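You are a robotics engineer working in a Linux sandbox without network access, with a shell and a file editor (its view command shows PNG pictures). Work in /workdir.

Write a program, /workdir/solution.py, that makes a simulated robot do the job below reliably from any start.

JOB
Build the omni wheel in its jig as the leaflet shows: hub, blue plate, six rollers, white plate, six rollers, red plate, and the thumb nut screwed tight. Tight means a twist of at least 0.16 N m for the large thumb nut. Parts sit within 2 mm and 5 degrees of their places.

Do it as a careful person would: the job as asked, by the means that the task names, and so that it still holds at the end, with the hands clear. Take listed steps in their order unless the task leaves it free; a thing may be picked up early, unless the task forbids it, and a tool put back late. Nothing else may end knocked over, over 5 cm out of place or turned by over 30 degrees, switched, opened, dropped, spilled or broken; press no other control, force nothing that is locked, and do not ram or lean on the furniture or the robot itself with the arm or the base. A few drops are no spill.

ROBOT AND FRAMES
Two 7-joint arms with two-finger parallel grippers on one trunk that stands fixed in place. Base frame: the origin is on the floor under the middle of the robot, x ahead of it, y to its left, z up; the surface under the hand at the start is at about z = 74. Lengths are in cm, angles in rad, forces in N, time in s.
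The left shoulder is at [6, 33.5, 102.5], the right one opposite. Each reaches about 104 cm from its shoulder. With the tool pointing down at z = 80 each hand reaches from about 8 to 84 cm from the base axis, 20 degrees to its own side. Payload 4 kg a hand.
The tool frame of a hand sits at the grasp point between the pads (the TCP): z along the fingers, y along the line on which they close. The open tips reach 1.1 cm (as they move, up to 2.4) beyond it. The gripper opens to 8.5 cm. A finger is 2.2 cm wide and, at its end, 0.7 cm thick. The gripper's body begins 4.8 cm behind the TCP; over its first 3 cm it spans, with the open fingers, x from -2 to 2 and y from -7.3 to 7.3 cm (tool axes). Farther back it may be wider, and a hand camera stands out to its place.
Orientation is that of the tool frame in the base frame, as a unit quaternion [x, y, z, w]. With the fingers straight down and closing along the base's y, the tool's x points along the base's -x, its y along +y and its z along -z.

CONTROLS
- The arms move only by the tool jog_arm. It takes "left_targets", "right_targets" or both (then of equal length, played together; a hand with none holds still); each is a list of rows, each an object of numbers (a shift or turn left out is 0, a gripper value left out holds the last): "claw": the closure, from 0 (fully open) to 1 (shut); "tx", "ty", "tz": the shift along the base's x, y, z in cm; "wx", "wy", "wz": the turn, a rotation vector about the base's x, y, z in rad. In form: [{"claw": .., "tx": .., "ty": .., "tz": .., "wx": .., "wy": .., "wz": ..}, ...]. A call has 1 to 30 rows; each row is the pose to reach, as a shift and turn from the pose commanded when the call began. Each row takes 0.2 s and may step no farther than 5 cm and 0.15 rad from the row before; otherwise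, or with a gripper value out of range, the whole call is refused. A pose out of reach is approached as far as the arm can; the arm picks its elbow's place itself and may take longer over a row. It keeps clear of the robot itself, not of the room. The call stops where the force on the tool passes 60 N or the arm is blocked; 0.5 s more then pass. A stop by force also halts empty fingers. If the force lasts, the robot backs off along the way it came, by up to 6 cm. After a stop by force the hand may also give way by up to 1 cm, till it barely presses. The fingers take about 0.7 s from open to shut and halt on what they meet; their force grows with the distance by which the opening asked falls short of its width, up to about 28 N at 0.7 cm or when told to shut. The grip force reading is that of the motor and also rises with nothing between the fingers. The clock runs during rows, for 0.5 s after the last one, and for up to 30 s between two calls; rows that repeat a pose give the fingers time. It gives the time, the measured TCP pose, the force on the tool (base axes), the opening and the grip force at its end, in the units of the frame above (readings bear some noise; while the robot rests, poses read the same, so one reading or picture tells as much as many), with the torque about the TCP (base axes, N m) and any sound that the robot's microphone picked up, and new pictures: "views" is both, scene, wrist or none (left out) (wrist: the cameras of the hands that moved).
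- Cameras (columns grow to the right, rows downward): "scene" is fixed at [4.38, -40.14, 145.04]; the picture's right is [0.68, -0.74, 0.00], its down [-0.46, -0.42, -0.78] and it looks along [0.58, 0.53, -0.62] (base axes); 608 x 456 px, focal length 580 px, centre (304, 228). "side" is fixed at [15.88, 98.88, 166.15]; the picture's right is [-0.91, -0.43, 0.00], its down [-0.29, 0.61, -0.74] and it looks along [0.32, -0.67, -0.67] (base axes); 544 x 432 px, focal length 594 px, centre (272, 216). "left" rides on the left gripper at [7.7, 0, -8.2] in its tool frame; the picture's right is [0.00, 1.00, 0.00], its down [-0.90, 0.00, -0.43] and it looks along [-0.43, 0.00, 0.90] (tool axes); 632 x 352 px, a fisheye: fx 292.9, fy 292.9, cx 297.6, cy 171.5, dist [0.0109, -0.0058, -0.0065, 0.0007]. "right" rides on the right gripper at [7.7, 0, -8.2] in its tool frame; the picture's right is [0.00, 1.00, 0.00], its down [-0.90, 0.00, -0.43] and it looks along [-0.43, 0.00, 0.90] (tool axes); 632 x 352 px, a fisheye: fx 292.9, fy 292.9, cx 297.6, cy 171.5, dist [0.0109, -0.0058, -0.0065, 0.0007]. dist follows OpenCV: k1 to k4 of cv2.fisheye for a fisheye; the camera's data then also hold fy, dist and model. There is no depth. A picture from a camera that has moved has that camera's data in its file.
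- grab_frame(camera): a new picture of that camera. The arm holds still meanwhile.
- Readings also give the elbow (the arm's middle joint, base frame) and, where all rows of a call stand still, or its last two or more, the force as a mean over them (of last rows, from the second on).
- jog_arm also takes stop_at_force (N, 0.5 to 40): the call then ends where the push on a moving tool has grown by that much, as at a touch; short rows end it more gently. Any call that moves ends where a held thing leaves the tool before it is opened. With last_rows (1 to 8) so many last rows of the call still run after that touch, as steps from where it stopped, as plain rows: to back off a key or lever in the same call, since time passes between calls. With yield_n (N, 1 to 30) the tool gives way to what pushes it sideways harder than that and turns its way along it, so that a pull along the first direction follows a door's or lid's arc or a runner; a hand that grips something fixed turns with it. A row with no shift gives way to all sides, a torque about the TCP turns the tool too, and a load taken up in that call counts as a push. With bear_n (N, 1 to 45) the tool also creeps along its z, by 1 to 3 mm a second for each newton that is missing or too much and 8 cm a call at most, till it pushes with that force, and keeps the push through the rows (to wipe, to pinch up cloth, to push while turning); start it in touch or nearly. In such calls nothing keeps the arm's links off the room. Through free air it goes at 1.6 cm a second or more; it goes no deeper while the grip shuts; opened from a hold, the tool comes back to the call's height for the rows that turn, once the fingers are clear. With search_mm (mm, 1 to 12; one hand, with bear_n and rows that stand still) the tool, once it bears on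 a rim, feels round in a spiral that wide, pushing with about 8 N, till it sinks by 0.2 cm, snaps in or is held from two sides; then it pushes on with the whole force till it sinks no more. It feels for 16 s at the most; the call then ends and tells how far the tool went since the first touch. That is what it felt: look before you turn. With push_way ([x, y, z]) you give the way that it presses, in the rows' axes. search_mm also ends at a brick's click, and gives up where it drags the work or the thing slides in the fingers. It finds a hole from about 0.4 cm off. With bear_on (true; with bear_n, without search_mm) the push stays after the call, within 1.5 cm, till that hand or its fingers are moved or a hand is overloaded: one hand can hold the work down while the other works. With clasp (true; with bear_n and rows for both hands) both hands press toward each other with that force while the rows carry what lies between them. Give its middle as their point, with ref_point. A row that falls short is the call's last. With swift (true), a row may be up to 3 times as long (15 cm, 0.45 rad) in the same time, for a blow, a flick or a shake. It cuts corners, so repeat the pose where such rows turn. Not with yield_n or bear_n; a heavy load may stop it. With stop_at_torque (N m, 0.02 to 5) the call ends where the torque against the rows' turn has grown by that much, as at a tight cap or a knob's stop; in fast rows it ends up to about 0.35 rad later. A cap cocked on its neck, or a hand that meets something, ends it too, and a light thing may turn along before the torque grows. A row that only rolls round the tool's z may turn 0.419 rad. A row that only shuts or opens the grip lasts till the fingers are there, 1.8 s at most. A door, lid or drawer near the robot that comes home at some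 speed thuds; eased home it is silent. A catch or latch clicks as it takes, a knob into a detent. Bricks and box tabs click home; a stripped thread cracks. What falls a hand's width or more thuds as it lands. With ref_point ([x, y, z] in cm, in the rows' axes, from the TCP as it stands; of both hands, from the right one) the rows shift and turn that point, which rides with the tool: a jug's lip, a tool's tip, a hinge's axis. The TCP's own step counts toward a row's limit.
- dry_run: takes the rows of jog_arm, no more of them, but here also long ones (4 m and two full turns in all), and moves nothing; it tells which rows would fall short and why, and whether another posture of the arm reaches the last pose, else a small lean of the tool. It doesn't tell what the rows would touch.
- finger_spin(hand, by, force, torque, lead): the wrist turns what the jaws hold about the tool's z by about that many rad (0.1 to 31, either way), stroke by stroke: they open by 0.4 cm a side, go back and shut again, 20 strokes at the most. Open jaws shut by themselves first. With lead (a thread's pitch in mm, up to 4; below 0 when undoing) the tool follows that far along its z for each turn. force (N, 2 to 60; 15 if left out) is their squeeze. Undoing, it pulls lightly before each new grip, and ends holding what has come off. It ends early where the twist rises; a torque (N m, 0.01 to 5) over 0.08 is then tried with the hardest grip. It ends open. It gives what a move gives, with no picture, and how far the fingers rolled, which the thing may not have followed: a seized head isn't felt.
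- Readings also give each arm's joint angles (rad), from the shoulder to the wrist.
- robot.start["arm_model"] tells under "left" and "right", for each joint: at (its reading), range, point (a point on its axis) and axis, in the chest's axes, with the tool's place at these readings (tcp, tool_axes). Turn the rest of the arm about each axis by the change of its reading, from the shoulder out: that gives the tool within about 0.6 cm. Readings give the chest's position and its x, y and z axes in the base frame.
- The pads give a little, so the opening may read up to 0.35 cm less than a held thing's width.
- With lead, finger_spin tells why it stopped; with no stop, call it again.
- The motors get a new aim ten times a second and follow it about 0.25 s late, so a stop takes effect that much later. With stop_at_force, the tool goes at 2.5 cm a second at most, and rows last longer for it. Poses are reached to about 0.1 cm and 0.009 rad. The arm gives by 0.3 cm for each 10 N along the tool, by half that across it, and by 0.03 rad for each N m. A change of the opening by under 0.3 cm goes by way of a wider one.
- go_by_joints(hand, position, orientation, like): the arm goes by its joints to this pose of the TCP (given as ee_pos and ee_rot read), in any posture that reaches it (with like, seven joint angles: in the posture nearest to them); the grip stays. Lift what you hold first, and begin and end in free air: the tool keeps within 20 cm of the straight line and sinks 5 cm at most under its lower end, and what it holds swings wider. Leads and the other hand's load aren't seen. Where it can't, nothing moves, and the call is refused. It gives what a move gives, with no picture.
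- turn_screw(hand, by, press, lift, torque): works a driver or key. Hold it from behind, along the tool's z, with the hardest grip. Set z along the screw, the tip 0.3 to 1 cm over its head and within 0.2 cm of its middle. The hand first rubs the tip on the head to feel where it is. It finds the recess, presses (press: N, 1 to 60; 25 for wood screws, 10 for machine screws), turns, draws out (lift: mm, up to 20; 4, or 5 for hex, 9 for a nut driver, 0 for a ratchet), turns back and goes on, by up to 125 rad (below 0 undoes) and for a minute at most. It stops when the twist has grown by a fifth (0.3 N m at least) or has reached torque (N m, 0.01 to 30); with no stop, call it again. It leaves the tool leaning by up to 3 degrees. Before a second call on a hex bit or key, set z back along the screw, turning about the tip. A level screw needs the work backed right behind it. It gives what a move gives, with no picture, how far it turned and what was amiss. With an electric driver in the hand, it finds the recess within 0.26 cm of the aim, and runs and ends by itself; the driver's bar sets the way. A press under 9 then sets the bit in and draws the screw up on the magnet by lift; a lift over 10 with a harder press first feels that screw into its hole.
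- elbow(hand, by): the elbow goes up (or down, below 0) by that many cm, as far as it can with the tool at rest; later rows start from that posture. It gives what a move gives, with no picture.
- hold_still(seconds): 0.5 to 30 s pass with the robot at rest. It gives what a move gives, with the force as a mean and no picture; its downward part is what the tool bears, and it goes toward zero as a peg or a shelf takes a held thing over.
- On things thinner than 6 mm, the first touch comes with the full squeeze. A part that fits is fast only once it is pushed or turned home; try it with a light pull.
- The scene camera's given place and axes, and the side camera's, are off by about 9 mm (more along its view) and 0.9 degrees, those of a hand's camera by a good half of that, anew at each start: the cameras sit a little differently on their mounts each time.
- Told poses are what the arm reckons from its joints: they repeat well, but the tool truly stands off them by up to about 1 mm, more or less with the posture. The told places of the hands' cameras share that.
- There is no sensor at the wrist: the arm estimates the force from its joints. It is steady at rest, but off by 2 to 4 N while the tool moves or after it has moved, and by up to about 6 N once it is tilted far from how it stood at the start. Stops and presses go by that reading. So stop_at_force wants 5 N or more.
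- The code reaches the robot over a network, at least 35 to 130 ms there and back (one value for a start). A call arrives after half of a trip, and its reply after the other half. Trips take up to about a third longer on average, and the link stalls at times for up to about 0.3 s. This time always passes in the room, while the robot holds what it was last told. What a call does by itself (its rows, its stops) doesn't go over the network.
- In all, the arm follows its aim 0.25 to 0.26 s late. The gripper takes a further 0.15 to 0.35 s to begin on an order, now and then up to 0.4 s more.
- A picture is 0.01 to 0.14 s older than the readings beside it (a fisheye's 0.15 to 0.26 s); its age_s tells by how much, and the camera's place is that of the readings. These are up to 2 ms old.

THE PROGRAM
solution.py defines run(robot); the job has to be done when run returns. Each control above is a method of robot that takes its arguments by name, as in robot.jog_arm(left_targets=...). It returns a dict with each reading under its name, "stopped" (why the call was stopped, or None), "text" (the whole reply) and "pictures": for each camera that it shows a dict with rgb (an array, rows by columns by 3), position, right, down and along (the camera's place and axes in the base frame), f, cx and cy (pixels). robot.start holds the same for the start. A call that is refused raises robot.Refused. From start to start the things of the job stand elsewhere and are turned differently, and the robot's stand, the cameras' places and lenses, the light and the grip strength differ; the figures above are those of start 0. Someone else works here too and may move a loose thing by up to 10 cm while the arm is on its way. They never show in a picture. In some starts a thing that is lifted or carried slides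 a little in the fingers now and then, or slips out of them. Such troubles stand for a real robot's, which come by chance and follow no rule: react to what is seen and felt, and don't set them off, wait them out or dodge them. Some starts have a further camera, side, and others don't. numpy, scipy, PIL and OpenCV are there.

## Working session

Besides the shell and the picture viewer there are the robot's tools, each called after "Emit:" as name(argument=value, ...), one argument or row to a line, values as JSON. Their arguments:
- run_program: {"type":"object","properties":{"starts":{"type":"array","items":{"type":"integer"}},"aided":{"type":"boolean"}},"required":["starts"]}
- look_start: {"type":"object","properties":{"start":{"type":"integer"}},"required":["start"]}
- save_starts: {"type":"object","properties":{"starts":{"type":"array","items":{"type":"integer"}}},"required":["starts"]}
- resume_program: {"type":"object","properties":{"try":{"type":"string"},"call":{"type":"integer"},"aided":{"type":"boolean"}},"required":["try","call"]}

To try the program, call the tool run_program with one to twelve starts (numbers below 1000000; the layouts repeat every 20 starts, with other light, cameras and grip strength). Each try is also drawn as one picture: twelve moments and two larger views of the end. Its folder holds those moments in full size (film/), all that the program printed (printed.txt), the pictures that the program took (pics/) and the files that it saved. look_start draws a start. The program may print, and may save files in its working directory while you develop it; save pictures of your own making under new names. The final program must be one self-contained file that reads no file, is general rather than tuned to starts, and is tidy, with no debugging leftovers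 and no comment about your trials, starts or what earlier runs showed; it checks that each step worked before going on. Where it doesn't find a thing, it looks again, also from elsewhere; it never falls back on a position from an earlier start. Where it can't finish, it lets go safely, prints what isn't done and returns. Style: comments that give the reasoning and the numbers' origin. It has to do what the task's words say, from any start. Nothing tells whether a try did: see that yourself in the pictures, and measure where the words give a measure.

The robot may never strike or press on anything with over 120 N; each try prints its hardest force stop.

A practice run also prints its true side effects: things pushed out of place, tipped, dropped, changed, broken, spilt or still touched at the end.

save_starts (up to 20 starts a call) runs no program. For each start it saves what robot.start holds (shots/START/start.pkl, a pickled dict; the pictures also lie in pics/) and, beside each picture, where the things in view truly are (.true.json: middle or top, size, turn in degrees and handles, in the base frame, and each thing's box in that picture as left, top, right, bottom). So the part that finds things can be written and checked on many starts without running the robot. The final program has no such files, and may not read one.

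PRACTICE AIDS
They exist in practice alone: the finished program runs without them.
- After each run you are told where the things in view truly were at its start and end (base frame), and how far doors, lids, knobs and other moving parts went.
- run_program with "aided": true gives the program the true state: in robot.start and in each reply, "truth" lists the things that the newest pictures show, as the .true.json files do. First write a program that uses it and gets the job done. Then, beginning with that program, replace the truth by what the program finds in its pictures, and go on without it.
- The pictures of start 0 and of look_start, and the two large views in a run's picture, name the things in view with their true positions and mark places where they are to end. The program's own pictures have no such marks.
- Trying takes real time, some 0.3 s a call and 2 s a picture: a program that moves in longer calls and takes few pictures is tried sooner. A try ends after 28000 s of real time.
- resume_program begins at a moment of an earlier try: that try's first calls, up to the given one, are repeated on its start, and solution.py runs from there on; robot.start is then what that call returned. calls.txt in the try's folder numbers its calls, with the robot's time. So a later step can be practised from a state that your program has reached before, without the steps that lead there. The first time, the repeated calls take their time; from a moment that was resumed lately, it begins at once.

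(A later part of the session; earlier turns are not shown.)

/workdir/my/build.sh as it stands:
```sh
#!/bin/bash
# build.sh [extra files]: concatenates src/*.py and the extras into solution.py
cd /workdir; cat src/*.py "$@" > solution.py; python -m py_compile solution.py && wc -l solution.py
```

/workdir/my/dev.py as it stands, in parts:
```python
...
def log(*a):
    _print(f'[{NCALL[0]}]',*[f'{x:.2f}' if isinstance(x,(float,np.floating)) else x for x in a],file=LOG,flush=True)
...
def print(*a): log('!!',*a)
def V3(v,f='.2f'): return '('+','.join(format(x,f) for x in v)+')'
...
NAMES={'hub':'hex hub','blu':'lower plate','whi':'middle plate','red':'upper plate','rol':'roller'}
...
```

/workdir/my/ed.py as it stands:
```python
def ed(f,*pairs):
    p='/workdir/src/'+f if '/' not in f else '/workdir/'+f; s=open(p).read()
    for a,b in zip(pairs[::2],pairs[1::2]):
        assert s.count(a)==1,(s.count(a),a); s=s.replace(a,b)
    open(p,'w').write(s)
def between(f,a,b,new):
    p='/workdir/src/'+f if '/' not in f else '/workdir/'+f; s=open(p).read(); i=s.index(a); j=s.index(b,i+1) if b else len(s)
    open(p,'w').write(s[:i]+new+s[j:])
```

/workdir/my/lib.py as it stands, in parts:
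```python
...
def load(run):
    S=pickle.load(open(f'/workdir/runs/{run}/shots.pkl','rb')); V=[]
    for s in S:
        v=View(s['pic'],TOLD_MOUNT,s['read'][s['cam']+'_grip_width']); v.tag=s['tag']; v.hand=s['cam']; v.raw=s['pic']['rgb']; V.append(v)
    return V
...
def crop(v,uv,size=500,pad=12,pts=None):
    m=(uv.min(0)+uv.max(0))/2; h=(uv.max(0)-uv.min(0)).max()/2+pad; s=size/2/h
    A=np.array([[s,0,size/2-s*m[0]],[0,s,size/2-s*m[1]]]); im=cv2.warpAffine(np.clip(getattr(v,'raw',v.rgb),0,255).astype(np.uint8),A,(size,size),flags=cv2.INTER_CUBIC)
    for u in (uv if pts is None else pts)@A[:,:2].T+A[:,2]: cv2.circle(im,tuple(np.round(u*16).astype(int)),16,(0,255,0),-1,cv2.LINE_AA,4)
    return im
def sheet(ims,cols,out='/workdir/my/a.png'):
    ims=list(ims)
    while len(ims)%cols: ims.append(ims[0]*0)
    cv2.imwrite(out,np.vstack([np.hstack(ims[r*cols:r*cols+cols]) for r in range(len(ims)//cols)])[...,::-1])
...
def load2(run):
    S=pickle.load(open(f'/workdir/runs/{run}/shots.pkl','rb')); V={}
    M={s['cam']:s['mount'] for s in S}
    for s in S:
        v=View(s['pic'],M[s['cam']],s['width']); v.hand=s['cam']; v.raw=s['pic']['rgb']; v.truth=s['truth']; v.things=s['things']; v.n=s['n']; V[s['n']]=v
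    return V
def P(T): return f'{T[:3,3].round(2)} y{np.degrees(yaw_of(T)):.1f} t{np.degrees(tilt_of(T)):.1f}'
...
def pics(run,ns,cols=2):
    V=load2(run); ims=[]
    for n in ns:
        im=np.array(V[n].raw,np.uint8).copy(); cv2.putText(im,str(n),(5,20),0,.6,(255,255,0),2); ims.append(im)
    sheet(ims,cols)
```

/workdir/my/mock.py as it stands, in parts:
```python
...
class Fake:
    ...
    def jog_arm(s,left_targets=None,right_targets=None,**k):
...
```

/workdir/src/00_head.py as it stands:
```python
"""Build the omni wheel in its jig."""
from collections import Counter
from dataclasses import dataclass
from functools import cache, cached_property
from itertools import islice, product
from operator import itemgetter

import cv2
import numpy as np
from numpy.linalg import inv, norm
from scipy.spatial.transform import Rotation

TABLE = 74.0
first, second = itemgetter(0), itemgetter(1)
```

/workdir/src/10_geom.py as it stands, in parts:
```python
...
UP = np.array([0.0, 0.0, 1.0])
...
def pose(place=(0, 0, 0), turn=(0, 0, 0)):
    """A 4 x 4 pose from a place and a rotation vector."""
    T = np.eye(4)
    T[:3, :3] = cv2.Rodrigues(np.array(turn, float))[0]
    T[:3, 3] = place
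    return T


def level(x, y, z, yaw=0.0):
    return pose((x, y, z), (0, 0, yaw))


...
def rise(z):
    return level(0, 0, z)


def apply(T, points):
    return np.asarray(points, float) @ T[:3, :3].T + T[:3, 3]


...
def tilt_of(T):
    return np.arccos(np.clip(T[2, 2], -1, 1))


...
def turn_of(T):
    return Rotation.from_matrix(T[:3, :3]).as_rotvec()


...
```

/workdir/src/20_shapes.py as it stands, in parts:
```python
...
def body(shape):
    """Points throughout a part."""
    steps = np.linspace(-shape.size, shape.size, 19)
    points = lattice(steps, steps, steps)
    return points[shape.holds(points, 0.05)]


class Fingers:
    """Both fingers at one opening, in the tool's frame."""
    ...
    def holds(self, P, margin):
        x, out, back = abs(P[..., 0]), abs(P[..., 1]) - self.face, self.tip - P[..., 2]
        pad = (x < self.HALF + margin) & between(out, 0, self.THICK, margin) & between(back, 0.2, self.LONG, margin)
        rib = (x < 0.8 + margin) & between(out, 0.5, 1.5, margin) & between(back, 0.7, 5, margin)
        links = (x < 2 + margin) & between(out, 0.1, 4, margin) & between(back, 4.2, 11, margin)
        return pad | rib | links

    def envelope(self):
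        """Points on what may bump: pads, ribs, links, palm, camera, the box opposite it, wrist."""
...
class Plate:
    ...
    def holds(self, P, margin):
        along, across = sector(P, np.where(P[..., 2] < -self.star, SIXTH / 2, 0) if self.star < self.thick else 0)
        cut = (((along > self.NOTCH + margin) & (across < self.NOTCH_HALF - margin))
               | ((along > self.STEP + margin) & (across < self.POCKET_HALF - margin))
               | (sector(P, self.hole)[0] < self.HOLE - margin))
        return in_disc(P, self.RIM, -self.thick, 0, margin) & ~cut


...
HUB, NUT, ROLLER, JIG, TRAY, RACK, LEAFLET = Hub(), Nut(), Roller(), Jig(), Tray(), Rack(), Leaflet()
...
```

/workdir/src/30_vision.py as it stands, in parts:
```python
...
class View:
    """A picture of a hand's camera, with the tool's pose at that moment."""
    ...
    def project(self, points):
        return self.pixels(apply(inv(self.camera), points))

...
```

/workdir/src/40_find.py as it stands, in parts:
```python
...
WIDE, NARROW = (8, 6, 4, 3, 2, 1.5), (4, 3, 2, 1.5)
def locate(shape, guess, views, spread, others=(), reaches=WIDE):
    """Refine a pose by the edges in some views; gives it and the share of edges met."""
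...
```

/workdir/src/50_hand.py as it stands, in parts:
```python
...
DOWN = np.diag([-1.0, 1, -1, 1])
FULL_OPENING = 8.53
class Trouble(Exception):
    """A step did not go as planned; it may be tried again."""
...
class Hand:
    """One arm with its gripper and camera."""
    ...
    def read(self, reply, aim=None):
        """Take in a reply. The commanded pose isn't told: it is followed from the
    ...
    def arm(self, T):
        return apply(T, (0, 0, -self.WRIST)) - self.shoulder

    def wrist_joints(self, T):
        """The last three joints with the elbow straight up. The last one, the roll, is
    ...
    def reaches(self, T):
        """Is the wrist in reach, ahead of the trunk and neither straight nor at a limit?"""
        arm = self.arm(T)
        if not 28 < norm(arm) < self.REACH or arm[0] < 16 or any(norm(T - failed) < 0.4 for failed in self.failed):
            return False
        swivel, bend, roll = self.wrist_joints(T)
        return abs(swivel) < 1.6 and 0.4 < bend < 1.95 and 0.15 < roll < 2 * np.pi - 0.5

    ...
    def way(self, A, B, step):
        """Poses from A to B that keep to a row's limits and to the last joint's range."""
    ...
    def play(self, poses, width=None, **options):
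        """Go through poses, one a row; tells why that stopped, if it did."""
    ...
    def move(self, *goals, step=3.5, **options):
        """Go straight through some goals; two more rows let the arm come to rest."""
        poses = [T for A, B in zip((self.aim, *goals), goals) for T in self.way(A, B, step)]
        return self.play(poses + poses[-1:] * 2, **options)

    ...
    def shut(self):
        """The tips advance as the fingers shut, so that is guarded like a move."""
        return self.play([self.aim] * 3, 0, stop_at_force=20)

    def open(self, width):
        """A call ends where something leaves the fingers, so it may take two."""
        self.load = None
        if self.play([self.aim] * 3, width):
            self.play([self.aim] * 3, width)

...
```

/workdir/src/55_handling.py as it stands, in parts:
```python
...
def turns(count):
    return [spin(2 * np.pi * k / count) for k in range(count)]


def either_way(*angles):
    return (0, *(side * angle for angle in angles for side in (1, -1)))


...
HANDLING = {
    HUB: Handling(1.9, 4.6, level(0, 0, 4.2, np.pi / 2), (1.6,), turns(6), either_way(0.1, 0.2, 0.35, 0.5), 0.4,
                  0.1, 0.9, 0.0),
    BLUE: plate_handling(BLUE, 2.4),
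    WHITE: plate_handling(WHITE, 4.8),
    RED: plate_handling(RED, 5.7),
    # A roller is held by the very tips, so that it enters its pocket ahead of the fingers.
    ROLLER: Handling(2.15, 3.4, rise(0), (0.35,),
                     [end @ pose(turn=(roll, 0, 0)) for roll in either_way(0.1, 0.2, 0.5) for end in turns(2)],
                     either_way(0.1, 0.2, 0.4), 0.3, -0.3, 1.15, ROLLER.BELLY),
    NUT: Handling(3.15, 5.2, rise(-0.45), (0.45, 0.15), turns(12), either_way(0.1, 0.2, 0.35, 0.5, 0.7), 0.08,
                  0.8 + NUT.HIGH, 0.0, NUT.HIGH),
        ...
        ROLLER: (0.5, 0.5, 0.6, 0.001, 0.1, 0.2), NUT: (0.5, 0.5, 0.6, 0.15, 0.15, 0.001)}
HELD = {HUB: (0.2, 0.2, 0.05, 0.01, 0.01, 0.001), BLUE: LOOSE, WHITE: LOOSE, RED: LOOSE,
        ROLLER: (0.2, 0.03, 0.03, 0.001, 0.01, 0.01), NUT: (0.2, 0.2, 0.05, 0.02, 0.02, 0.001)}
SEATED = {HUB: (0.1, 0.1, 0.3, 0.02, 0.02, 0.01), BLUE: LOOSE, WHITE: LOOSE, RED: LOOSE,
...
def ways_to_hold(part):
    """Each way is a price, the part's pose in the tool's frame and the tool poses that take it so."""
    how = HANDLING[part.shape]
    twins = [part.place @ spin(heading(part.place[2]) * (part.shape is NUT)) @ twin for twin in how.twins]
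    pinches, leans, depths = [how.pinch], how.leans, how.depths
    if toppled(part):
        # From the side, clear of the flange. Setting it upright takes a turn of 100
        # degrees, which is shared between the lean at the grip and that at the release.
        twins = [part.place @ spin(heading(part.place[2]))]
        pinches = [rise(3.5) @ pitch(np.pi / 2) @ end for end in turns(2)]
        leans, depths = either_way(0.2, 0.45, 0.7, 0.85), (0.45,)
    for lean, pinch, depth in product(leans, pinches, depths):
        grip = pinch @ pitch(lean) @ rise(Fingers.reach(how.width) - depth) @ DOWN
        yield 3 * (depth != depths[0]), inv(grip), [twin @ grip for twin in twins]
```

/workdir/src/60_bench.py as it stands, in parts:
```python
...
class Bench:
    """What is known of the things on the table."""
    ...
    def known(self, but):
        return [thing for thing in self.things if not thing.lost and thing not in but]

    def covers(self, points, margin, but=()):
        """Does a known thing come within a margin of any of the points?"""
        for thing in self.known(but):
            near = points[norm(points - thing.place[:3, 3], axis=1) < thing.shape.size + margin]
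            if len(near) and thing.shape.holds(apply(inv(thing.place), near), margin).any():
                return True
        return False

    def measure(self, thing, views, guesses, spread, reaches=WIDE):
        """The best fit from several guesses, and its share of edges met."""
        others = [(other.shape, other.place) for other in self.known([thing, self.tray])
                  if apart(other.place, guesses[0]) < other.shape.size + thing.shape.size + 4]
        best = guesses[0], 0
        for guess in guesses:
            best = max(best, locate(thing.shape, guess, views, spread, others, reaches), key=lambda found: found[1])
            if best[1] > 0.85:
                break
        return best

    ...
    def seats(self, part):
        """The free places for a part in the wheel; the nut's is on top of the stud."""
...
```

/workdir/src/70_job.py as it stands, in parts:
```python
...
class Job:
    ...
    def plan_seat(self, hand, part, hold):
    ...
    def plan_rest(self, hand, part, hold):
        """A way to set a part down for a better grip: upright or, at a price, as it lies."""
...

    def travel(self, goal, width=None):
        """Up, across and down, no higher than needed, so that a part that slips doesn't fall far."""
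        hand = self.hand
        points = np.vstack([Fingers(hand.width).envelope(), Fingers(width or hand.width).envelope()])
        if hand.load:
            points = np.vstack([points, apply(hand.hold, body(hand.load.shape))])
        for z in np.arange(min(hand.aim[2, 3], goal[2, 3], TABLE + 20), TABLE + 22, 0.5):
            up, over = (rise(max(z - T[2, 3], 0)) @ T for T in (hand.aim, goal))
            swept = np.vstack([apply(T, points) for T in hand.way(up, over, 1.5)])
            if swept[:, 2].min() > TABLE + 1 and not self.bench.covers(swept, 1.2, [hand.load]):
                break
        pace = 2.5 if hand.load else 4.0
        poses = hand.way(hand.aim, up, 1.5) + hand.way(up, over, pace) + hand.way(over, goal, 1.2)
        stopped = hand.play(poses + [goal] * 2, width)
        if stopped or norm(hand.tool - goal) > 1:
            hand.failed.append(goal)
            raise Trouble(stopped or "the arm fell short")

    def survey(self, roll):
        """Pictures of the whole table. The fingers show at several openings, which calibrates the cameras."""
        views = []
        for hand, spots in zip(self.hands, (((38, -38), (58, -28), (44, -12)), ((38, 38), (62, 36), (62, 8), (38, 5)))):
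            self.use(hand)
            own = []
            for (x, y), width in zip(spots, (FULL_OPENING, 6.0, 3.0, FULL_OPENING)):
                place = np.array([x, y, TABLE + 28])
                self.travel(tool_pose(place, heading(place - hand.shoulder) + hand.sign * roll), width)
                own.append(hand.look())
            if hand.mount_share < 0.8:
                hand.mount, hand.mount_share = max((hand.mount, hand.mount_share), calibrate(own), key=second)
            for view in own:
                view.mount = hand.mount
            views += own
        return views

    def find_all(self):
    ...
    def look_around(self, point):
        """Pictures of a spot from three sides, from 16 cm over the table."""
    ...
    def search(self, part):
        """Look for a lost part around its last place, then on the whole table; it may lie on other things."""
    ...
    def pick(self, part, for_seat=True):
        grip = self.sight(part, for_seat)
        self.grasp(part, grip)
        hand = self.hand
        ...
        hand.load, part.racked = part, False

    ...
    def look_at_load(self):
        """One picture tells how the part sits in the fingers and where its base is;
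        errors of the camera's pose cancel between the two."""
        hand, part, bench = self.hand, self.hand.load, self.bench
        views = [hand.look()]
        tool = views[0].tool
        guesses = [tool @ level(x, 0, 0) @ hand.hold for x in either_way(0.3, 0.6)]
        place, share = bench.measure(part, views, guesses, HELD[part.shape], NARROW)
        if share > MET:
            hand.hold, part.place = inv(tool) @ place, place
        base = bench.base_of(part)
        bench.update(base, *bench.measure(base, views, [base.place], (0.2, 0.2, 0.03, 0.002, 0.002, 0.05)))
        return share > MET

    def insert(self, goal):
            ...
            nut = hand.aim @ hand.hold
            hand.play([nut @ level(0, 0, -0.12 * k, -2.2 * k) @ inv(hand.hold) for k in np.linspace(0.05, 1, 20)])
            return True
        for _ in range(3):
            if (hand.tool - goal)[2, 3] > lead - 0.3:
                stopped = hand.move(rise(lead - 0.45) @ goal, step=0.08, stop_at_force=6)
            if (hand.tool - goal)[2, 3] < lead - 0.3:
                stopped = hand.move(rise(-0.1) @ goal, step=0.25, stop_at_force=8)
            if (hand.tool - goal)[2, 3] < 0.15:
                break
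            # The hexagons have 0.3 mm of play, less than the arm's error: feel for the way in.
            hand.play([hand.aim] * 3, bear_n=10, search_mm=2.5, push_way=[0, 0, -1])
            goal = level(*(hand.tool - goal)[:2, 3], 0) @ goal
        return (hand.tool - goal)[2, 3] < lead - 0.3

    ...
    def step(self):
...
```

```bash
cd /workdir/my && python - <<'E'
from lib import *
V=load2('008_start12')
T={int(l.split()[0]):l.split()[1] for l in open('../runs/008_start12/calls.txt') if l[0].isdigit()}
print([(n,T[n]) for n in range(305,312)])
for n in (306,309,311,313,316,318,320):
    print(n,T[n],V[n].tool[:3,3],[(q['centre'],q['yaw'],q['tilt']) for q in V[n].truth if q['name']=='roller' and (norm(np.subtract(q['centre'][:2],(59.5,-5)))>5.6 or q['centre'][2]>79.2)])
pics('008_start12',[309,311,313,316])
print([q for q in V[306].truth][:1])
E
```

```text
[(305, '487.8'), (306, '487.9'), (307, '490.5'), (308, '493.7'), (309, '493.8'), (310, '498.8'), (311, '498.9')]
306 487.9 [57.124 -9.804 83.409] [([57.2, -9.8, 80.6], -84.0, 79)]
309 493.8 [41.544 -5.052 91.978] [([11.6, -2.5, 15.1], 84.0, 87)]
311 498.9 [41.526 -5.036 92.05 ] [([11.6, -2.5, 15.1], 84.0, 87)]
313 503.9 [41.52  -5.074 92.034] [([11.6, -2.5, 15.1], 84.0, 87)]
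316 511.9 [ 38.061 -37.99  102.04 ] [([11.6, -2.5, 15.1], 84.0, 87)]
318 515.0 [ 57.997 -27.97  102.029] [([11.6, -2.5, 15.1], 84.0, 87)]
320 518.1 [ 44.018 -12.01  102.009] [([11.6, -2.5, 15.1], 84.0, 87)]
[{'name': 'hex hub', 'centre': [59.5, -5.0, 77.7], 'size': [3.6, 3.6, 6.4], 'yaw': -88.0, 'tilt': 0, 'foot_top_z': [74.5, 80.9]}]
```

View /workdir/my/a.png

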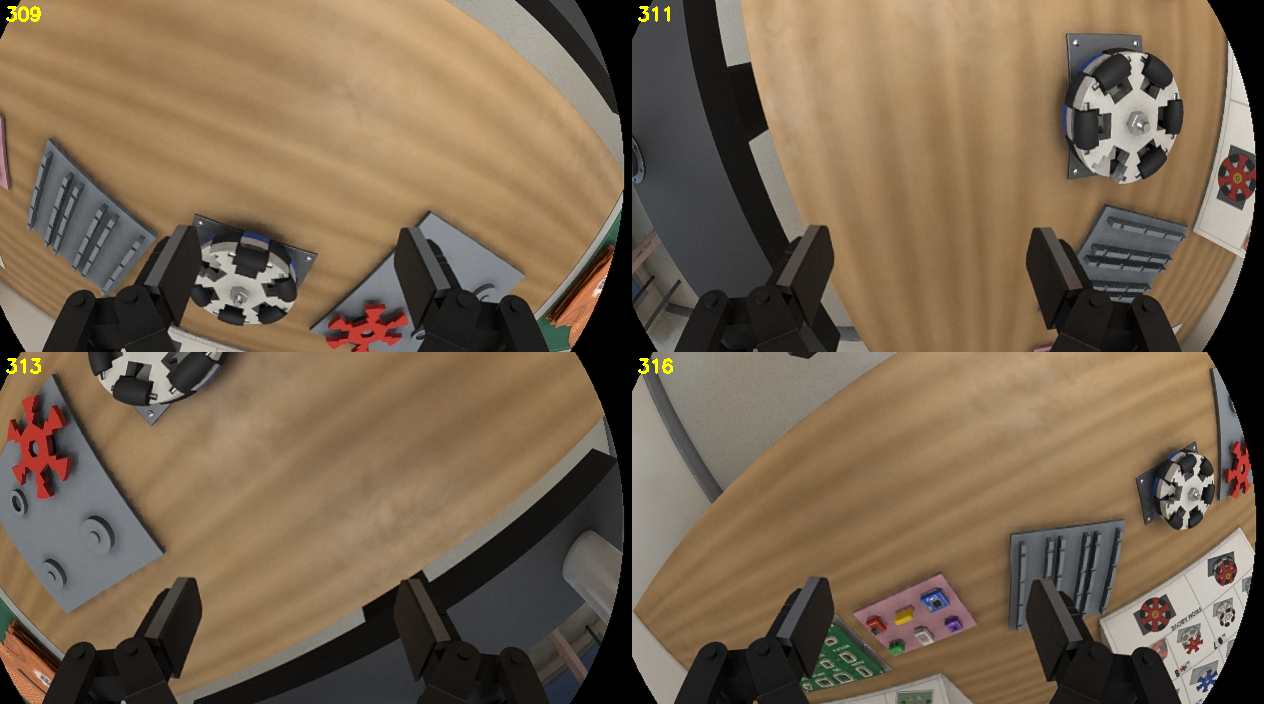

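```bash
cd /workdir/my && ls ../runs/008_start11/film | head -20 | tr '\n' ' '; python - <<'E'
from lib import *
V=load2('008_start11')
f=sorted(glob.glob('../runs/008_start11/film/*'))[3]; im=cv2.imread(f)[...,::-1]; print(f,im.shape)
h,w=im.shape[:2]; cx,cy=int(w*.49),int(h*.47); r=h//7
ims=[cv2.resize(im[cy-r:cy+r,cx-r:cx+r],(400,400),interpolation=cv2.INTER_CUBIC)]
print(list(V)[14:22])
for n in (43,45,47):
    v=V[n]; ims.append(crop(v,v.project(np.array([[54,-9,76],[66,2,76],[54,2,76],[66,-9,76.]])),400,pts=np.zeros((0,2))))
sheet(ims,4)
E
```

```text
00_0s.png 01_39s.png 02_80s.png 03_107s.png 04_145s.png 05_196s.png 06_236s.png 07_309s.png 08_393s.png 09_494s.png 10_620s.png 11_753s.png ../runs/008_start11/film/03_107s.png (400, 640, 3)
[36, 38, 43, 45, 47, 50, 52, 54]
```

View /workdir/my/a.png

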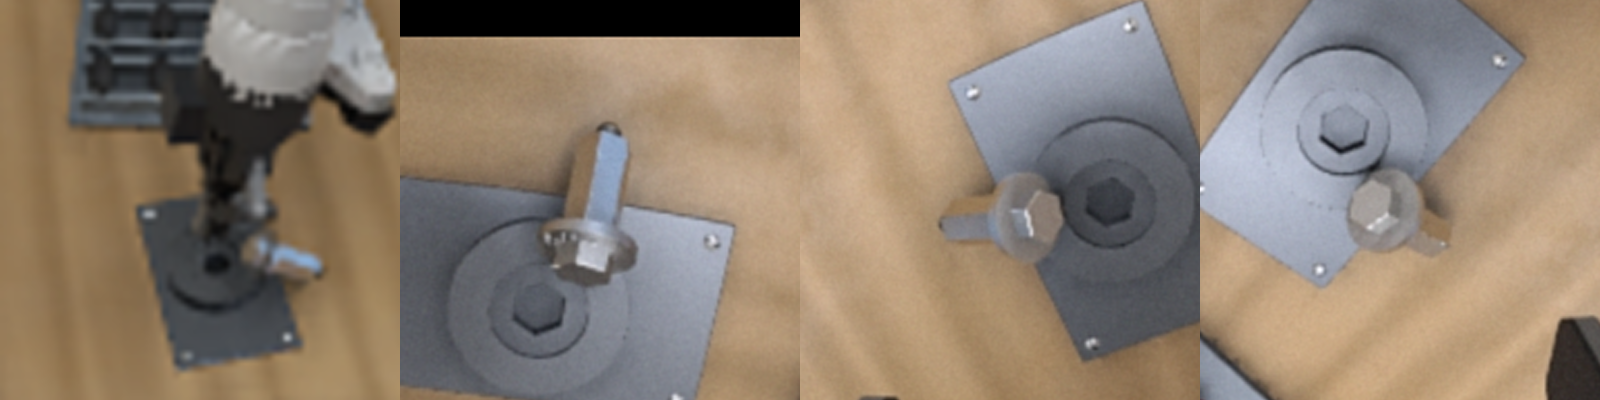

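```bash
cd /workdir && cat > my/st.py <<'E'
import sys,re,glob,numpy as np
run=sys.argv[1]; A={}
def add(k,v): A.setdefault(k,[]).append(float(v))
for d in sorted(glob.glob(f'/workdir/runs/{run}_start*'),key=lambda d:int(d.split('start')[1])):
    L=open(d+'/log.txt').read().split('\n'); out=[]; begun=False; cur=''
    for l in L:
        w=l.split()
        if len(w)<2: continue
        n=w[0][1:-1]
        if w[1]=='==': begun=True; cur=w[2][2:5]
        m=re.search(r' (\d\.\d\d) ',l)
        if w[1]=='spot' and (begun or 'False' in l): out.append(f"{n}spot:{w[2][:3]}{'-' if 'False' in l else '+'}{m and m[1]}")
        if w[1]=='refine':
            add('refine '+w[2][:3],m[1])
            if float(m[1])<.56: out.append(f'{n}ref:{w[2][:3]}{m[1]}')
        if w[1]=='held':
            add('held '+cur,w[2]); add('base '+cur,w[-1])
            if float(w[2])<.56: out.append(f'{n}held:{cur}{w[2]}')
        if w[1]=='check': add('check '+cur,m[1])
        if w[1]=='insert':
            add('ins '+cur,w[3].strip('()').split(',')[2])
            if w[2]=='False': out.append(f'{n}ins-{cur}')
        if w[1]=='!!' and not(out and out[-1].endswith(' '.join(w[2:])[:60])): out.append('OK' if 'is built' in l else f"{n}!{' '.join(w[2:])[:60]}")
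        if w[1]=='>' and not re.search('FORCE$|finger_spin',l): out.append(f"{n}>{cur}:{' '.join(w[3:])[:int(sys.argv[2]) if sys.argv[2:] else 12]}")
    print(d.split('start')[1]+':',' | '.join(out)[:700])
print('; '.join(f'{k} {min(v):.2f}/{np.median(v):.2f}/{max(v):.2f}' for k,v in sorted(A.items())))
E
python my/st.py 008
```

```text
0: OK
1: 32>hub:the left too | OK
2: 35>hub:the left too | 37>hub:the left too | 39>hub:the left too | 300!thumb nut: no hand can get at it | 301!Not done: thumb nut, tightening
5: 31>hub:the left too | 33>hub:the left too | 35>hub:the left too | 55>blu:the left too | 292>red:the left too | 294>red:the left too | 317>thu:stopped in r | 317!thumb nut: it slipped out of the fingers | 323spot:thu+0.89 | OK
7: 35>hub:the left too | 117ref:rol0.55 | 259ref:rol0.53 | OK
8: OK
9: 54>blu:the left too | OK
10: OK
11: 17spot:rac-0.44 | 17spot:thu-0.48 | 41!hub: it slipped out of the fingers | 47spot:hub-0.32 | 63spot:hub-0.37 | 81spot:hub-0.32 | 81!hub: it was not found | 87spot:hub-0.29 | 103spot:hub-0.35 | 121spot:hub-0.39 | 121!hub: it was not found | 127spot:hub-0.32 | 143spot:hub-0.31 | 161spot:hub-0.36 | 161!hub: it was not found | 167spot:hub-0.24 | 183spot:hub-0.36 | 201spot:hub-0.37 | 201!hub: it was not found | 207spot:hub-0.24 | 223spot:hub-0.35 | 241spot:hub-0.36 | 241!hub: it was not found | 247spot:hub-0.26 | 263spot:hub-0.31 | 281spot:hub-0.36 | 281!hub: it was not found | 287spot:hub-0.25 | 303spot:hub-0.38 | 321spot:hub-0.35 | 321!hub: it was not found | 322!Not done: hub, blue plate, rol
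12: 148>whi:stopped in r | 150!white plate: the grip missed | 264ins-rol | 274ins-rol | 284ins-rol | 294ins-rol | 304ins-rol | 307>rol:stopped in r | 307!roller 12: it slipped out of the fingers | 308>rol:heard: thud | 313spot:rol-0.37 | 329spot:rol+0.70 | 329!roller 12: no hand can get at it | 330!Not done: roller 12, red plate, thumb nut, tightening
15: OK
18: OK
base blu 0.41/0.46/0.89; base hub 0.82/0.95/1.00; base red 0.19/0.26/0.45; base rol 0.89/0.97/1.00; base thu 0.89/0.91/0.93; base whi 0.19/0.23/0.26; check blu 0.94/0.96/0.97; check hub 0.69/0.76/0.86; check red 0.88/0.92/0.95; check rol 0.67/0.85/1.00; check thu 0.85/0.94/0.96; check whi 0.96/0.97/0.99; held blu 0.93/0.96/0.98; held hub 0.57/0.66/0.71; held red 0.92/0.93/0.96; held rol 0.57/0.86/1.00; held thu 0.68/0.78/0.90; held whi 0.94/0.95/0.97; ins blu -0.00/0.50/1.50; ins hub 0.40/0.90/2.30; ins red 0.10/0.40/1.20; ins rol 5.40/6.85/14.40; ins thu -1.60/-1.40/-0.80; ins whi 0.20/0.50/1.40; refine blu 0.96/0.98/0.99; refine hub 0.74/0.80/0.86; refine red 0.90/0.96/0.99; refine rol 0.53/0.78/0.90; refine thu 0.73/0.87/0.98; refine whi 0.98/0.99/1.00
```

```bash
cd /workdir && grep -h -A1 -B3 "the left too" runs/008_start2/log.txt | cut -c1-330 | head -14; grep -h "the left too" runs/008_start{5,9}/log.txt | cut -c1-250; grep -h -B1 -A8 "ref.*0\.53" runs/008_start7/log.txt | cut -c1-150; grep "spot" runs/008_start2/log.txt | cut -c1-100; grep -h "held" runs/008_start{1,7,9,18}/log.txt | awk '$3<0.7' | grep tt9 | cut -c1-120
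```

```text
[21] grip left lean0 roll0.4
[23] width 1.87
[25] held 0.66 (0.2,0.1,-0.0) (-0.4,0.1,-0.0) err(-1,-0,1) tt0 base 0.86
[35]    > jog_arm the left tool went since the first touch: [-0.25, 0.1, 0.07] stopped in row 3 (left hand): it sank and bears again, or is held from two sides
[37]    > jog_arm the left tool went since the first touch: [0.0, -0.04, -0.01]
[39]    > jog_arm the left tool went since the first touch: [0.03, -0.03, 0.0]
[39] insert True (-0.9,-1.0,1.8) lean0
[31]    > jog_arm the left tool went since the first touch: [-0.1, 0.05, -0.76] stopped in row 3 (left hand): it sank and bears again, or is held from two sides
[33]    > jog_arm the left tool went since the first touch: [-0.12, 0.24, 0.08]
[35]    > jog_arm the left tool went since the first touch: [0.13, -0.17, 0.05] stopped in row 3 (left hand): it sank and bears again, or is held from two sides
[55]    > jog_arm the left tool went since the first touch: [-0.17, 0.06, 0.06] stopped in row 3 (left hand): it sank and bears again, or is held from two sides
[292]    > jog_arm the left tool went since the first touch: [-0.02, 0.01, 0.0]
[294]    > jog_arm the left tool went since the first touch: [0.04, -0.04, 0.01]
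[54]    > jog_arm the left tool went since the first touch: [0.0, 0.07, 0.0]
[257] == ['roller 12'] 436s
[259] refine roller 12 0.53 (46.08,-6.88,76.25) y67.6 t0.0 err(-0,-2,0) tt90
[259] grip right lean0 roll2.5
[261] width 2.12
[263] held 0.86 (1.2,-0.1,-0.2) (-0.0,-0.3,0.8) err(1,-1,0) tt90 base 0.98
[271] insert True (0.3,0.3,7.1) lean0
[274] check roller 12 True 0.85 (0.3,-0.0,-0.1)mm(0.0,0.1,-0.7) err(0,-1,1) tt90 twist-2.0
[274] == ['red plate'] 462s
[279] refine red plate 0.98 (61.20,28.80,76.91) y16.6 t0.1 err(0,-1,1) tt0
[279] grip left lean0 roll0.9
[17] spot leaflet True 0.99 (75.69,-11.82,74.41) y-7.4 t0.2 
[17] spot jig True 0.90 (64.45,-0.01,74.26) y89.9 t0.1 
[17] spot rack True 0.90 (58.04,-20.17,76.23) y54.4 t0.2 
[17] spot blue plate True 0.75 (62.70,17.74,77.09) y30.1 t0.3 err(-1,0,1) tt0
[17] spot white plate True 0.85 (62.72,31.26,78.50) y0.1 t0.3 err(-1,-0,1) tt0
[17] spot red plate True 0.71 (75.70,17.75,76.92) y-0.1 t0.9 err(-1,1,1) tt0
[17] spot tray True 0.85 (68.90,24.47,74.97) y90.1 t0.1 
[17] spot thumb nut True 0.57 (91.36,19.02,75.74) y-179.9 t0.9 
[17] spot hub True 0.73 (51.60,11.23,73.87) y27.3 t1.0 err(-1,0,-1) tt0
[122] held 0.69 (-0.2,0.1,-0.3) (-0.0,-0.4,-0.1) err(0,-1,-0) tt90 base 0.99
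[139] held 0.64 (-0.0,0.1,-0.3) (-0.0,-0.4,0.0) err(-0,-1,-0) tt90 base 0.90
[119] held 0.68 (0.4,0.1,-0.3) (0.0,-0.4,0.2) err(0,-1,0) tt90 base 0.97
```

```bash
cd /workdir/my && python - <<'E'
from lib import *
V=load2('008_start2'); print(list(V)[:8])
f=sorted(glob.glob('../runs/008_start2/film/*'))[-1]; im=cv2.imread(f)[...,::-1]
sheet([im[:352,:632],V[13].raw],2)
E
```

```text
[4, 6, 8, 11, 13, 15, 17, 19]
```

View /workdir/my/a.png

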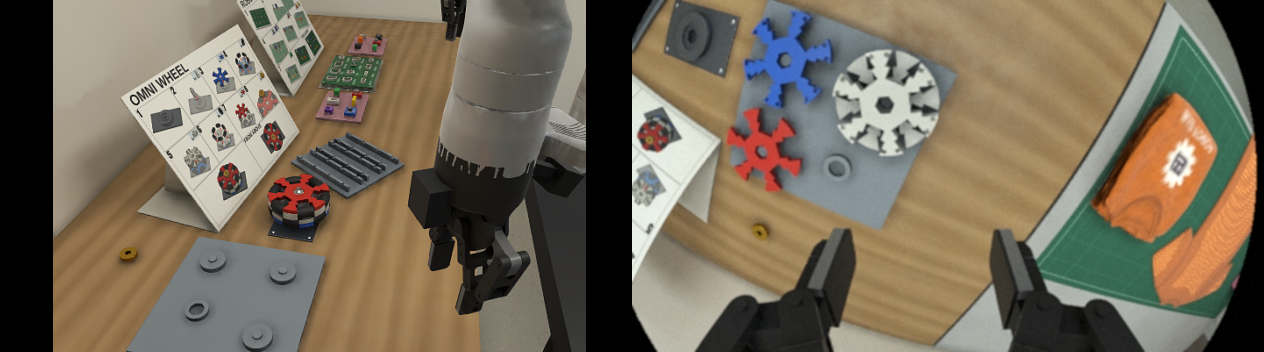

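```bash
cd /workdir/my && cat >> lib.py <<'E'
def job_at(run,n=None):
    """A Job with the beliefs that the run had at picture n."""
    S=pickle.load(open(f'/workdir/runs/{run}/shots.pkl','rb')); s=S[-1] if n is None else [q for q in S if q['n']==n][0]
    class R: start=pickle.load(open(f"/workdir/shots/{int(run.split('start')[1])%20}/start.pkl",'rb'))
    j=Job(R)
    for t,q in zip(j.bench.things,s['things']): _,t.place,t.lost,t.racked,t.seated=q
    for h in j.hands: h.aim=h.tool=h.home
    return j
E
python - <<'E'
from lib import *
j=job_at('008_start2'); b=j.bench; h=j.hands[1]; b.plates[2].seated=True
print(P(b.nut.place),h.shoulder)
for extra,hold,grips in ways_to_hold(b.nut):
    R=[g for g in grips if h.reaches(g)]
    for g in R:
        pts=apply(g,np.vstack([Fingers(w).envelope() for w in (3.15,5.2)]))
        hit=[(t.name,apply(inv(g),pts[t.shape.holds(apply(inv(t.place),pts),0)])[:2].round(1).tolist()) for t in b.known([b.nut]) if t.shape.holds(apply(inv(t.place),pts),0).any()]
        if not extra: print(round(np.degrees(tilt_of(g@DOWN))),np.round(h.wrist_joints(g),1),round(norm(h.arm(g)),1),round(pts[:,2].min(),2),hit,j.plan_rest(h,b.nut,hold)[0])
E
```

```text
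[92.12 18.85 75.23] y-179.9 t0.0 [  6.06  33.53 102.47]
29 [0.1 0.9 3.4] 71.9 73.86 [] inf
29 [0.1 0.9 0.3] 71.9 73.86 [] inf
40 [-0.6  0.5  2.2] 67.9 73.73 [] inf
40 [0.7 1.  4.3] 72.4 73.73 [] inf
40 [0.7 1.  1.2] 72.4 73.73 [] inf
40 [-0.6  0.5  5.4] 67.9 73.73 [] inf
```

```bash
cd /workdir/my && cat > h2.py <<'E'
from lib import *
H=[]
for i in (0,1,2,5,7,8,9,10,12,15,18):
    S=pickle.load(open(f'/workdir/runs/008_start{i}/shots.pkl','rb'))
    for s in S:
        if s['load'] and s['load'][:3]=='rol' and not(i==12 and s['n']>266): s['st']=i; H.append(s)
pickle.dump(H,open('/workdir/my/held.pkl','wb'))
R={}
for s in H:
    v=View(s['pic'],s['mount'],s['width']); T=v.tool@s['hold']
    q=min((q for q in s['truth'] if q['name']=='roller'),key=lambda q:norm(T[:3,3]-q['centre'])); d=10*v.tool[:3,:3].T@(q['centre']-T[:3,3])
    Q,sh=max((locate(ROLLER,v.tool@level(x,0,0)@s['hold'],[v],(0.3,0.03,0.3,0.001,0.02,0.01),[],NARROW) for x in (0,.3,-.3)),key=second)
    R.setdefault(s['st'],[]).append([s['n'],*(10*(inv(v.tool)@Q-s['hold'])[:3,3]),sh,*d])
for i,r in R.items():
    r=np.array(r); print(i,'median',np.median(r[:,1:],0).round(1),' '.join(f'({x:.1f},{z:.1f})'+(f'T({a:.0f},{c:.0f})' if np.hypot(a,c)>1.7 else '') for n,x,y,z,sh,a,b,c in r))
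E
python h2.py
```

```text
0 median [ 0.3 -0.  -1.3  0.8 -0.4  0.1  0. ] (0.5,-1.8) (0.3,-1.3) (0.7,-1.5) (0.3,-1.3) (0.2,-1.2) (0.5,-1.5) (0.4,-1.3) (0.2,-1.0) (-0.4,0.6) (0.6,-1.2) (0.3,-1.2) (0.1,-1.3)
1 median [ 0.9 -0.1 -1.3  0.9  0.9  0.3  0. ] (1.3,-1.5) (0.9,-1.5) (1.0,-1.0) (0.9,-0.9) (1.4,-1.9) (1.1,-1.2)T(2,-0) (0.8,-1.4) (0.9,-1.3) (1.1,-1.3) (0.5,-1.2) (0.9,-1.7) (0.7,-1.3)
2 median [-0.2 -0.  -0.4  0.9 -0.2 -0.5 -0.3] (-0.3,-0.8) (-0.1,-0.3) (-0.1,-0.6) (0.2,-0.7) (-0.3,-0.4) (0.0,-0.6) (-0.1,-0.3) (-0.4,-0.6) (-0.2,-0.3) (-0.7,-0.5) (-0.1,-0.2) (-0.2,-0.1)
5 median [ 0.7 -0.  -1.1  0.9  0.6 -0.1  0.1] (0.9,-1.3) (1.3,-1.3) (1.4,-1.5) (0.6,-1.0) (-0.3,1.7)T(-1,3) (-0.1,-0.9) (1.1,-1.1) (0.8,-1.2) (0.9,-1.1) (0.7,-1.0) (0.1,1.4)T(-1,2) (0.2,-1.2)
7 median [ 0.6 -0.  -0.9  0.9  1.2 -0.1 -0.5] (0.7,-1.0) (0.6,-0.7)T(2,-1) (0.5,-0.7) (0.5,-1.3) (0.9,-1.5) (2.1,-1.0)T(2,-1) (0.3,-0.6) (0.3,-0.9) (0.2,-0.9) (0.7,-1.2) (2.1,-0.6)T(3,-0) (1.6,-0.8)T(3,0)
8 median [-0.2 -0.1 -0.1  0.9  0.2 -0.2  0.2] (-0.2,-0.2) (-0.6,0.3) (0.2,-0.5) (-0.1,-0.1) (0.4,-0.6) (0.8,-0.1) (-0.4,0.0) (-0.1,-0.2) (-0.2,-0.2) (-0.2,0.3) (-0.3,-0.1) (-0.2,0.1)
9 median [ 0.5 -0.  -0.9  0.9  0.6 -0.2 -0.3] (0.6,-1.3) (0.2,-0.8)T(2,-0) (0.5,-1.3) (-0.0,-0.6) (0.7,-1.4) (0.2,-1.1) (0.6,-0.0) (0.6,-0.8) (0.5,-1.1) (0.4,-1.0) (0.3,-0.8) (0.2,-0.8)
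10 median [-0.2 -0.  -1.   0.9 -0.4  0.3 -0. ] (-0.3,-0.8) (-0.2,-1.0) (-0.1,-1.0) (0.1,-1.0) (0.3,-1.5) (-0.2,-1.2) (-0.2,-1.2) (-0.5,-0.8) (-0.3,-1.0) (-0.4,-0.9) (-0.6,-1.4) (-0.1,-0.9)
12 median [ 1.1 -0.  -1.1  0.9  0.7  0.  -0.2] (1.6,-1.7)T(2,-1) (1.2,-0.1) (1.2,-1.8) (1.2,-1.6) (1.0,0.8)T(0,2) (1.2,-1.6) (1.1,-1.2) (1.5,-0.9)T(2,-0) (0.9,-1.1) (0.5,-0.6) (1.0,-1.1) (1.0,1.7)T(0,3) (-0.5,4.5)T(-1,6)
15 median [ 0.5 -0.1 -0.6  0.9  0.6  0.1 -0.2] (0.9,-0.7) (0.5,-0.5) (0.9,-0.9) (0.7,-0.8) (1.1,-1.3) (0.3,-0.4) (0.3,-0.6) (0.5,-0.6) (0.4,-0.3) (0.5,-0.5) (0.4,-0.6) (0.6,-0.8)
18 median [ 0.9  0.  -1.   0.9  0.9  0.  -0.2] (0.8,-1.0) (1.1,-1.3) (1.2,-1.2) (0.8,-0.8) (1.3,-1.5) (1.1,-1.2) (0.9,-1.1) (0.7,-0.9) (0.8,-0.6) (0.5,-0.7) (0.9,-1.0) (0.7,-0.8)
```

```bash
cd /workdir/my && python - <<'E'
from ed import *
between('70_job.py','    def travel(self','    def survey(','''    def travel(self, goal, width=None):
        """Go over what is in the way, no higher than needed, so that a part that slips doesn't fall far."""
        hand = self.hand
        points = np.vstack([Fingers(hand.width).envelope(), Fingers(width or hand.width).envelope()])
        if hand.load:
            points = np.vstack([points, apply(hand.hold, body(hand.load.shape))])
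        pace = 2.0 if hand.load else 4.0
        stops = [hand.aim, *hand.way(hand.aim, goal, pace)]
        lifts = [self.bench.lift_to_clear(np.vstack([apply(T, points) for T in (A, *hand.way(A, B, 1.5))]), [hand.load])
                 for A, B in zip(stops, stops[1:])]
        stops = [rise(max(pair)) @ T for T, *pair in zip(stops, [0, *lifts], [*lifts, 0])]
        across = [T for A, B in zip(stops, stops[1:]) for T in hand.way(A, B, 1.1 * pace)]
        stopped = hand.play(hand.way(hand.aim, stops[0], 1.5) + across + hand.way(stops[-1], goal, 1.2) + [goal] * 2, width)
        if stopped or norm(hand.tool - goal) > 1:
            hand.failed.append(goal)
            raise Trouble(stopped or "the arm fell short")

''')
ed('60_bench.py','''    def measure(self''','''    def lift_to_clear(self, points, but):
        """How far some points have to rise to be 1.2 cm clear of everything. Beside
        the leaflet, which is too tall to be passed over, less room has to do."""
        highest = max(0, TABLE + 16 - points[:, 2].min())
        if self.covers(points + highest * UP, 1.2, but) and not self.covers(points + highest * UP, 0, but):
            but = [*but, self.leaflet]
        lifts = np.arange(max(0, TABLE + 1.2 - points[:, 2].min()), highest + 0.3, 0.3)
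        return lifts[bisect_left(lifts[:-1], True, key=lambda lift: not self.covers(points + lift * UP, 1.2, but))]

    def measure(self''')
ed('00_head.py','from collections','from bisect import bisect_left\nfrom collections')
ed('55_handling.py','rise(0), (0.35,)','rise(0), (0.5,)','(0.45, 0.15), turns(12), either_way(0.1, 0.2, 0.35, 0.5, 0.7)','(0.45, 0.2, 0.0), turns(12), either_way(*np.arange(0.1, 0.75, 0.1))',
 '3 * (depth != depths[0])','2 * depths.index(depth)','ROLLER: (0.2, 0.03, 0.03, 0.001, 0.01, 0.01), NUT: (0.2, 0.2, 0.05,','ROLLER: (0.2, 0.03, 0.2, 0.001, 0.02, 0.01), NUT: (0.2, 0.2, 0.2,','HELD = {HUB: (0.2, 0.2, 0.05,','HELD = {HUB: (0.2, 0.2, 0.2,')
ed('50_hand.py','''so that is guarded like a move."""
        return self.play([self.aim] * 3, 0, stop_at_force=20)''','''so that is guarded like a move. A call also
        ends where the first pad to touch pushes the part away; only a second stop counts."""
        return all(self.play([self.aim] * 3, 0, stop_at_force=20) for _ in range(2))''')
ed('70_job.py','''[tool @ level(x, 0, 0) @ hand.hold for x in either_way(0.3, 0.6)]''','''[tool @ level(x, 0, 0) @ hand.hold for x in either_way(0.25, 0.5, 0.75)]''','[2, 3] < 0.15:','[2, 3] < 0.3:')
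E
python -V; (for i in 2 11; do python mock.py $i & done; wait)
```

```text
Python 3.13.15
2 511s calls184 pics69 cpu5 thumb nut:l29 aside29
11 525s calls187 pics69 cpu6 hub:r11 blue plate:r0 thumb nut:l29 aside29
```

```bash
cd /workdir/my && python - <<'E'
from ed import *
between('60_bench.py','    def lift_to_clear','    def measure(','''    def lift_to_clear(self, points, but):
        """How far some points have to rise to be 1.2 cm clear of everything. Beside
        the leaflet, which is too tall to be passed over, less room has to do."""
        def clear(lift):
            risen = points + lift * UP
            return not self.covers(risen, 1.2, [*but, self.leaflet]) and not self.covers(risen, 0.3, but)

        lifts = np.maximum(np.arange(1.2, 14, 0.3) + TABLE - points[:, 2].min(), 0)
        return lifts[bisect_left(lifts[:-1], True, key=clear)]

''')
E
cat > x3.py <<'E'

# ---- drop experiment
RNG=np.random.default_rng()
DROP=[False]; _play=Hand.play
def play(self,poses,width=None,**o):
    if not(DROP[0] and self.load): return _play(self,poses,width,**o)
    DROP[0]=False; poses=poses[:30]; k=RNG.integers(0,max(1,len(poses)-3)); n=len(poses); poses=poses[:k+6]
    steps=[np.r_[(T-self.aim)[:3,3],turn_of(T@inv(self.aim))].tolist() for T in poses]
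    rows=[dict(zip(("tx","ty","tz","wx","wy","wz"),s)) for s in steps]
    for r in rows[k:]: r['claw']=1-(self.width+0.8)/FULL_OPENING
    a,b=(poses[min(k+j,len(poses)-1)]@self.hold for j in (0,1))
    log('DROP',self.load.name,f'{k}/{n}',P(b),'v',V3(5*(b-a)[:3,3],'.0f'))
    self.load.place=b; self.load.lost=True; self.load=None
    self.read(self.robot.jog_arm(**{self.side+'_targets':rows}),poses[-1])
    self.move(rise(4)@self.aim,step=1.5)
    raise Trouble('dropped')
def drop(job,part):
    b=job.bench
    try:
        job.pick(part); hand=job.hand
        goal=job.plan_seat(hand,part,hand.hold)[1]
        if goal is None: goal=job.plan_rest(hand,part,hand.hold)[1]
        DROP[0]=True; job.travel(rise(HANDLING[part.shape].lead+1.3)@goal)
    except Trouble as t:
        if str(t)!='dropped': log('!!',t); return
    part.lost=False
    try:
        job.look_around(part.middle)
        if part is b.hub: job.survey(0.4)
    except Trouble as t: log('!!',t)
    c=[q for q in TRUTH['now'] if q['name']==NAMES.get(part.name[:3],'large thumb nut') and all(norm(o.middle-q['centre'])>1.2 for o in b.known([part]) if o.shape is part.shape)]
    if not c: log('LAND',part.name,'unseen'); part.lost=True; return
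    q=min(c,key=lambda q:norm(part.middle-q['centre'])); log('LAND',part.name,q['centre'],q['yaw'],q['tilt'],'moved',norm((part.middle-q['centre'])[:2]))
    part.place=pose(q['centre']-part.middle)@part.place
def _run(robot):
    job=Job(robot); job.find_all(); b=job.bench; blue,white,red=b.plates
    if RNG.random()<0.4:
        log('EXP A'); b.base_of=lambda p:b.jig
        for p in (b.hub,blue,b.nut,white,red): drop(job,p)
    else:
        log('EXP B')
        while not blue.seated: job.step()
        for p in b.rollers[:8]:
            k=RNG.integers(6); seats=Bench.seats(b,p); b.seats=lambda p:[seats[k]]
            drop(job,p)
        del b.seats
        for p in (white,b.nut,red): drop(job,p)
E
./build.sh my/dev.py my/x3.py
```

```text
1539 solution.py
```

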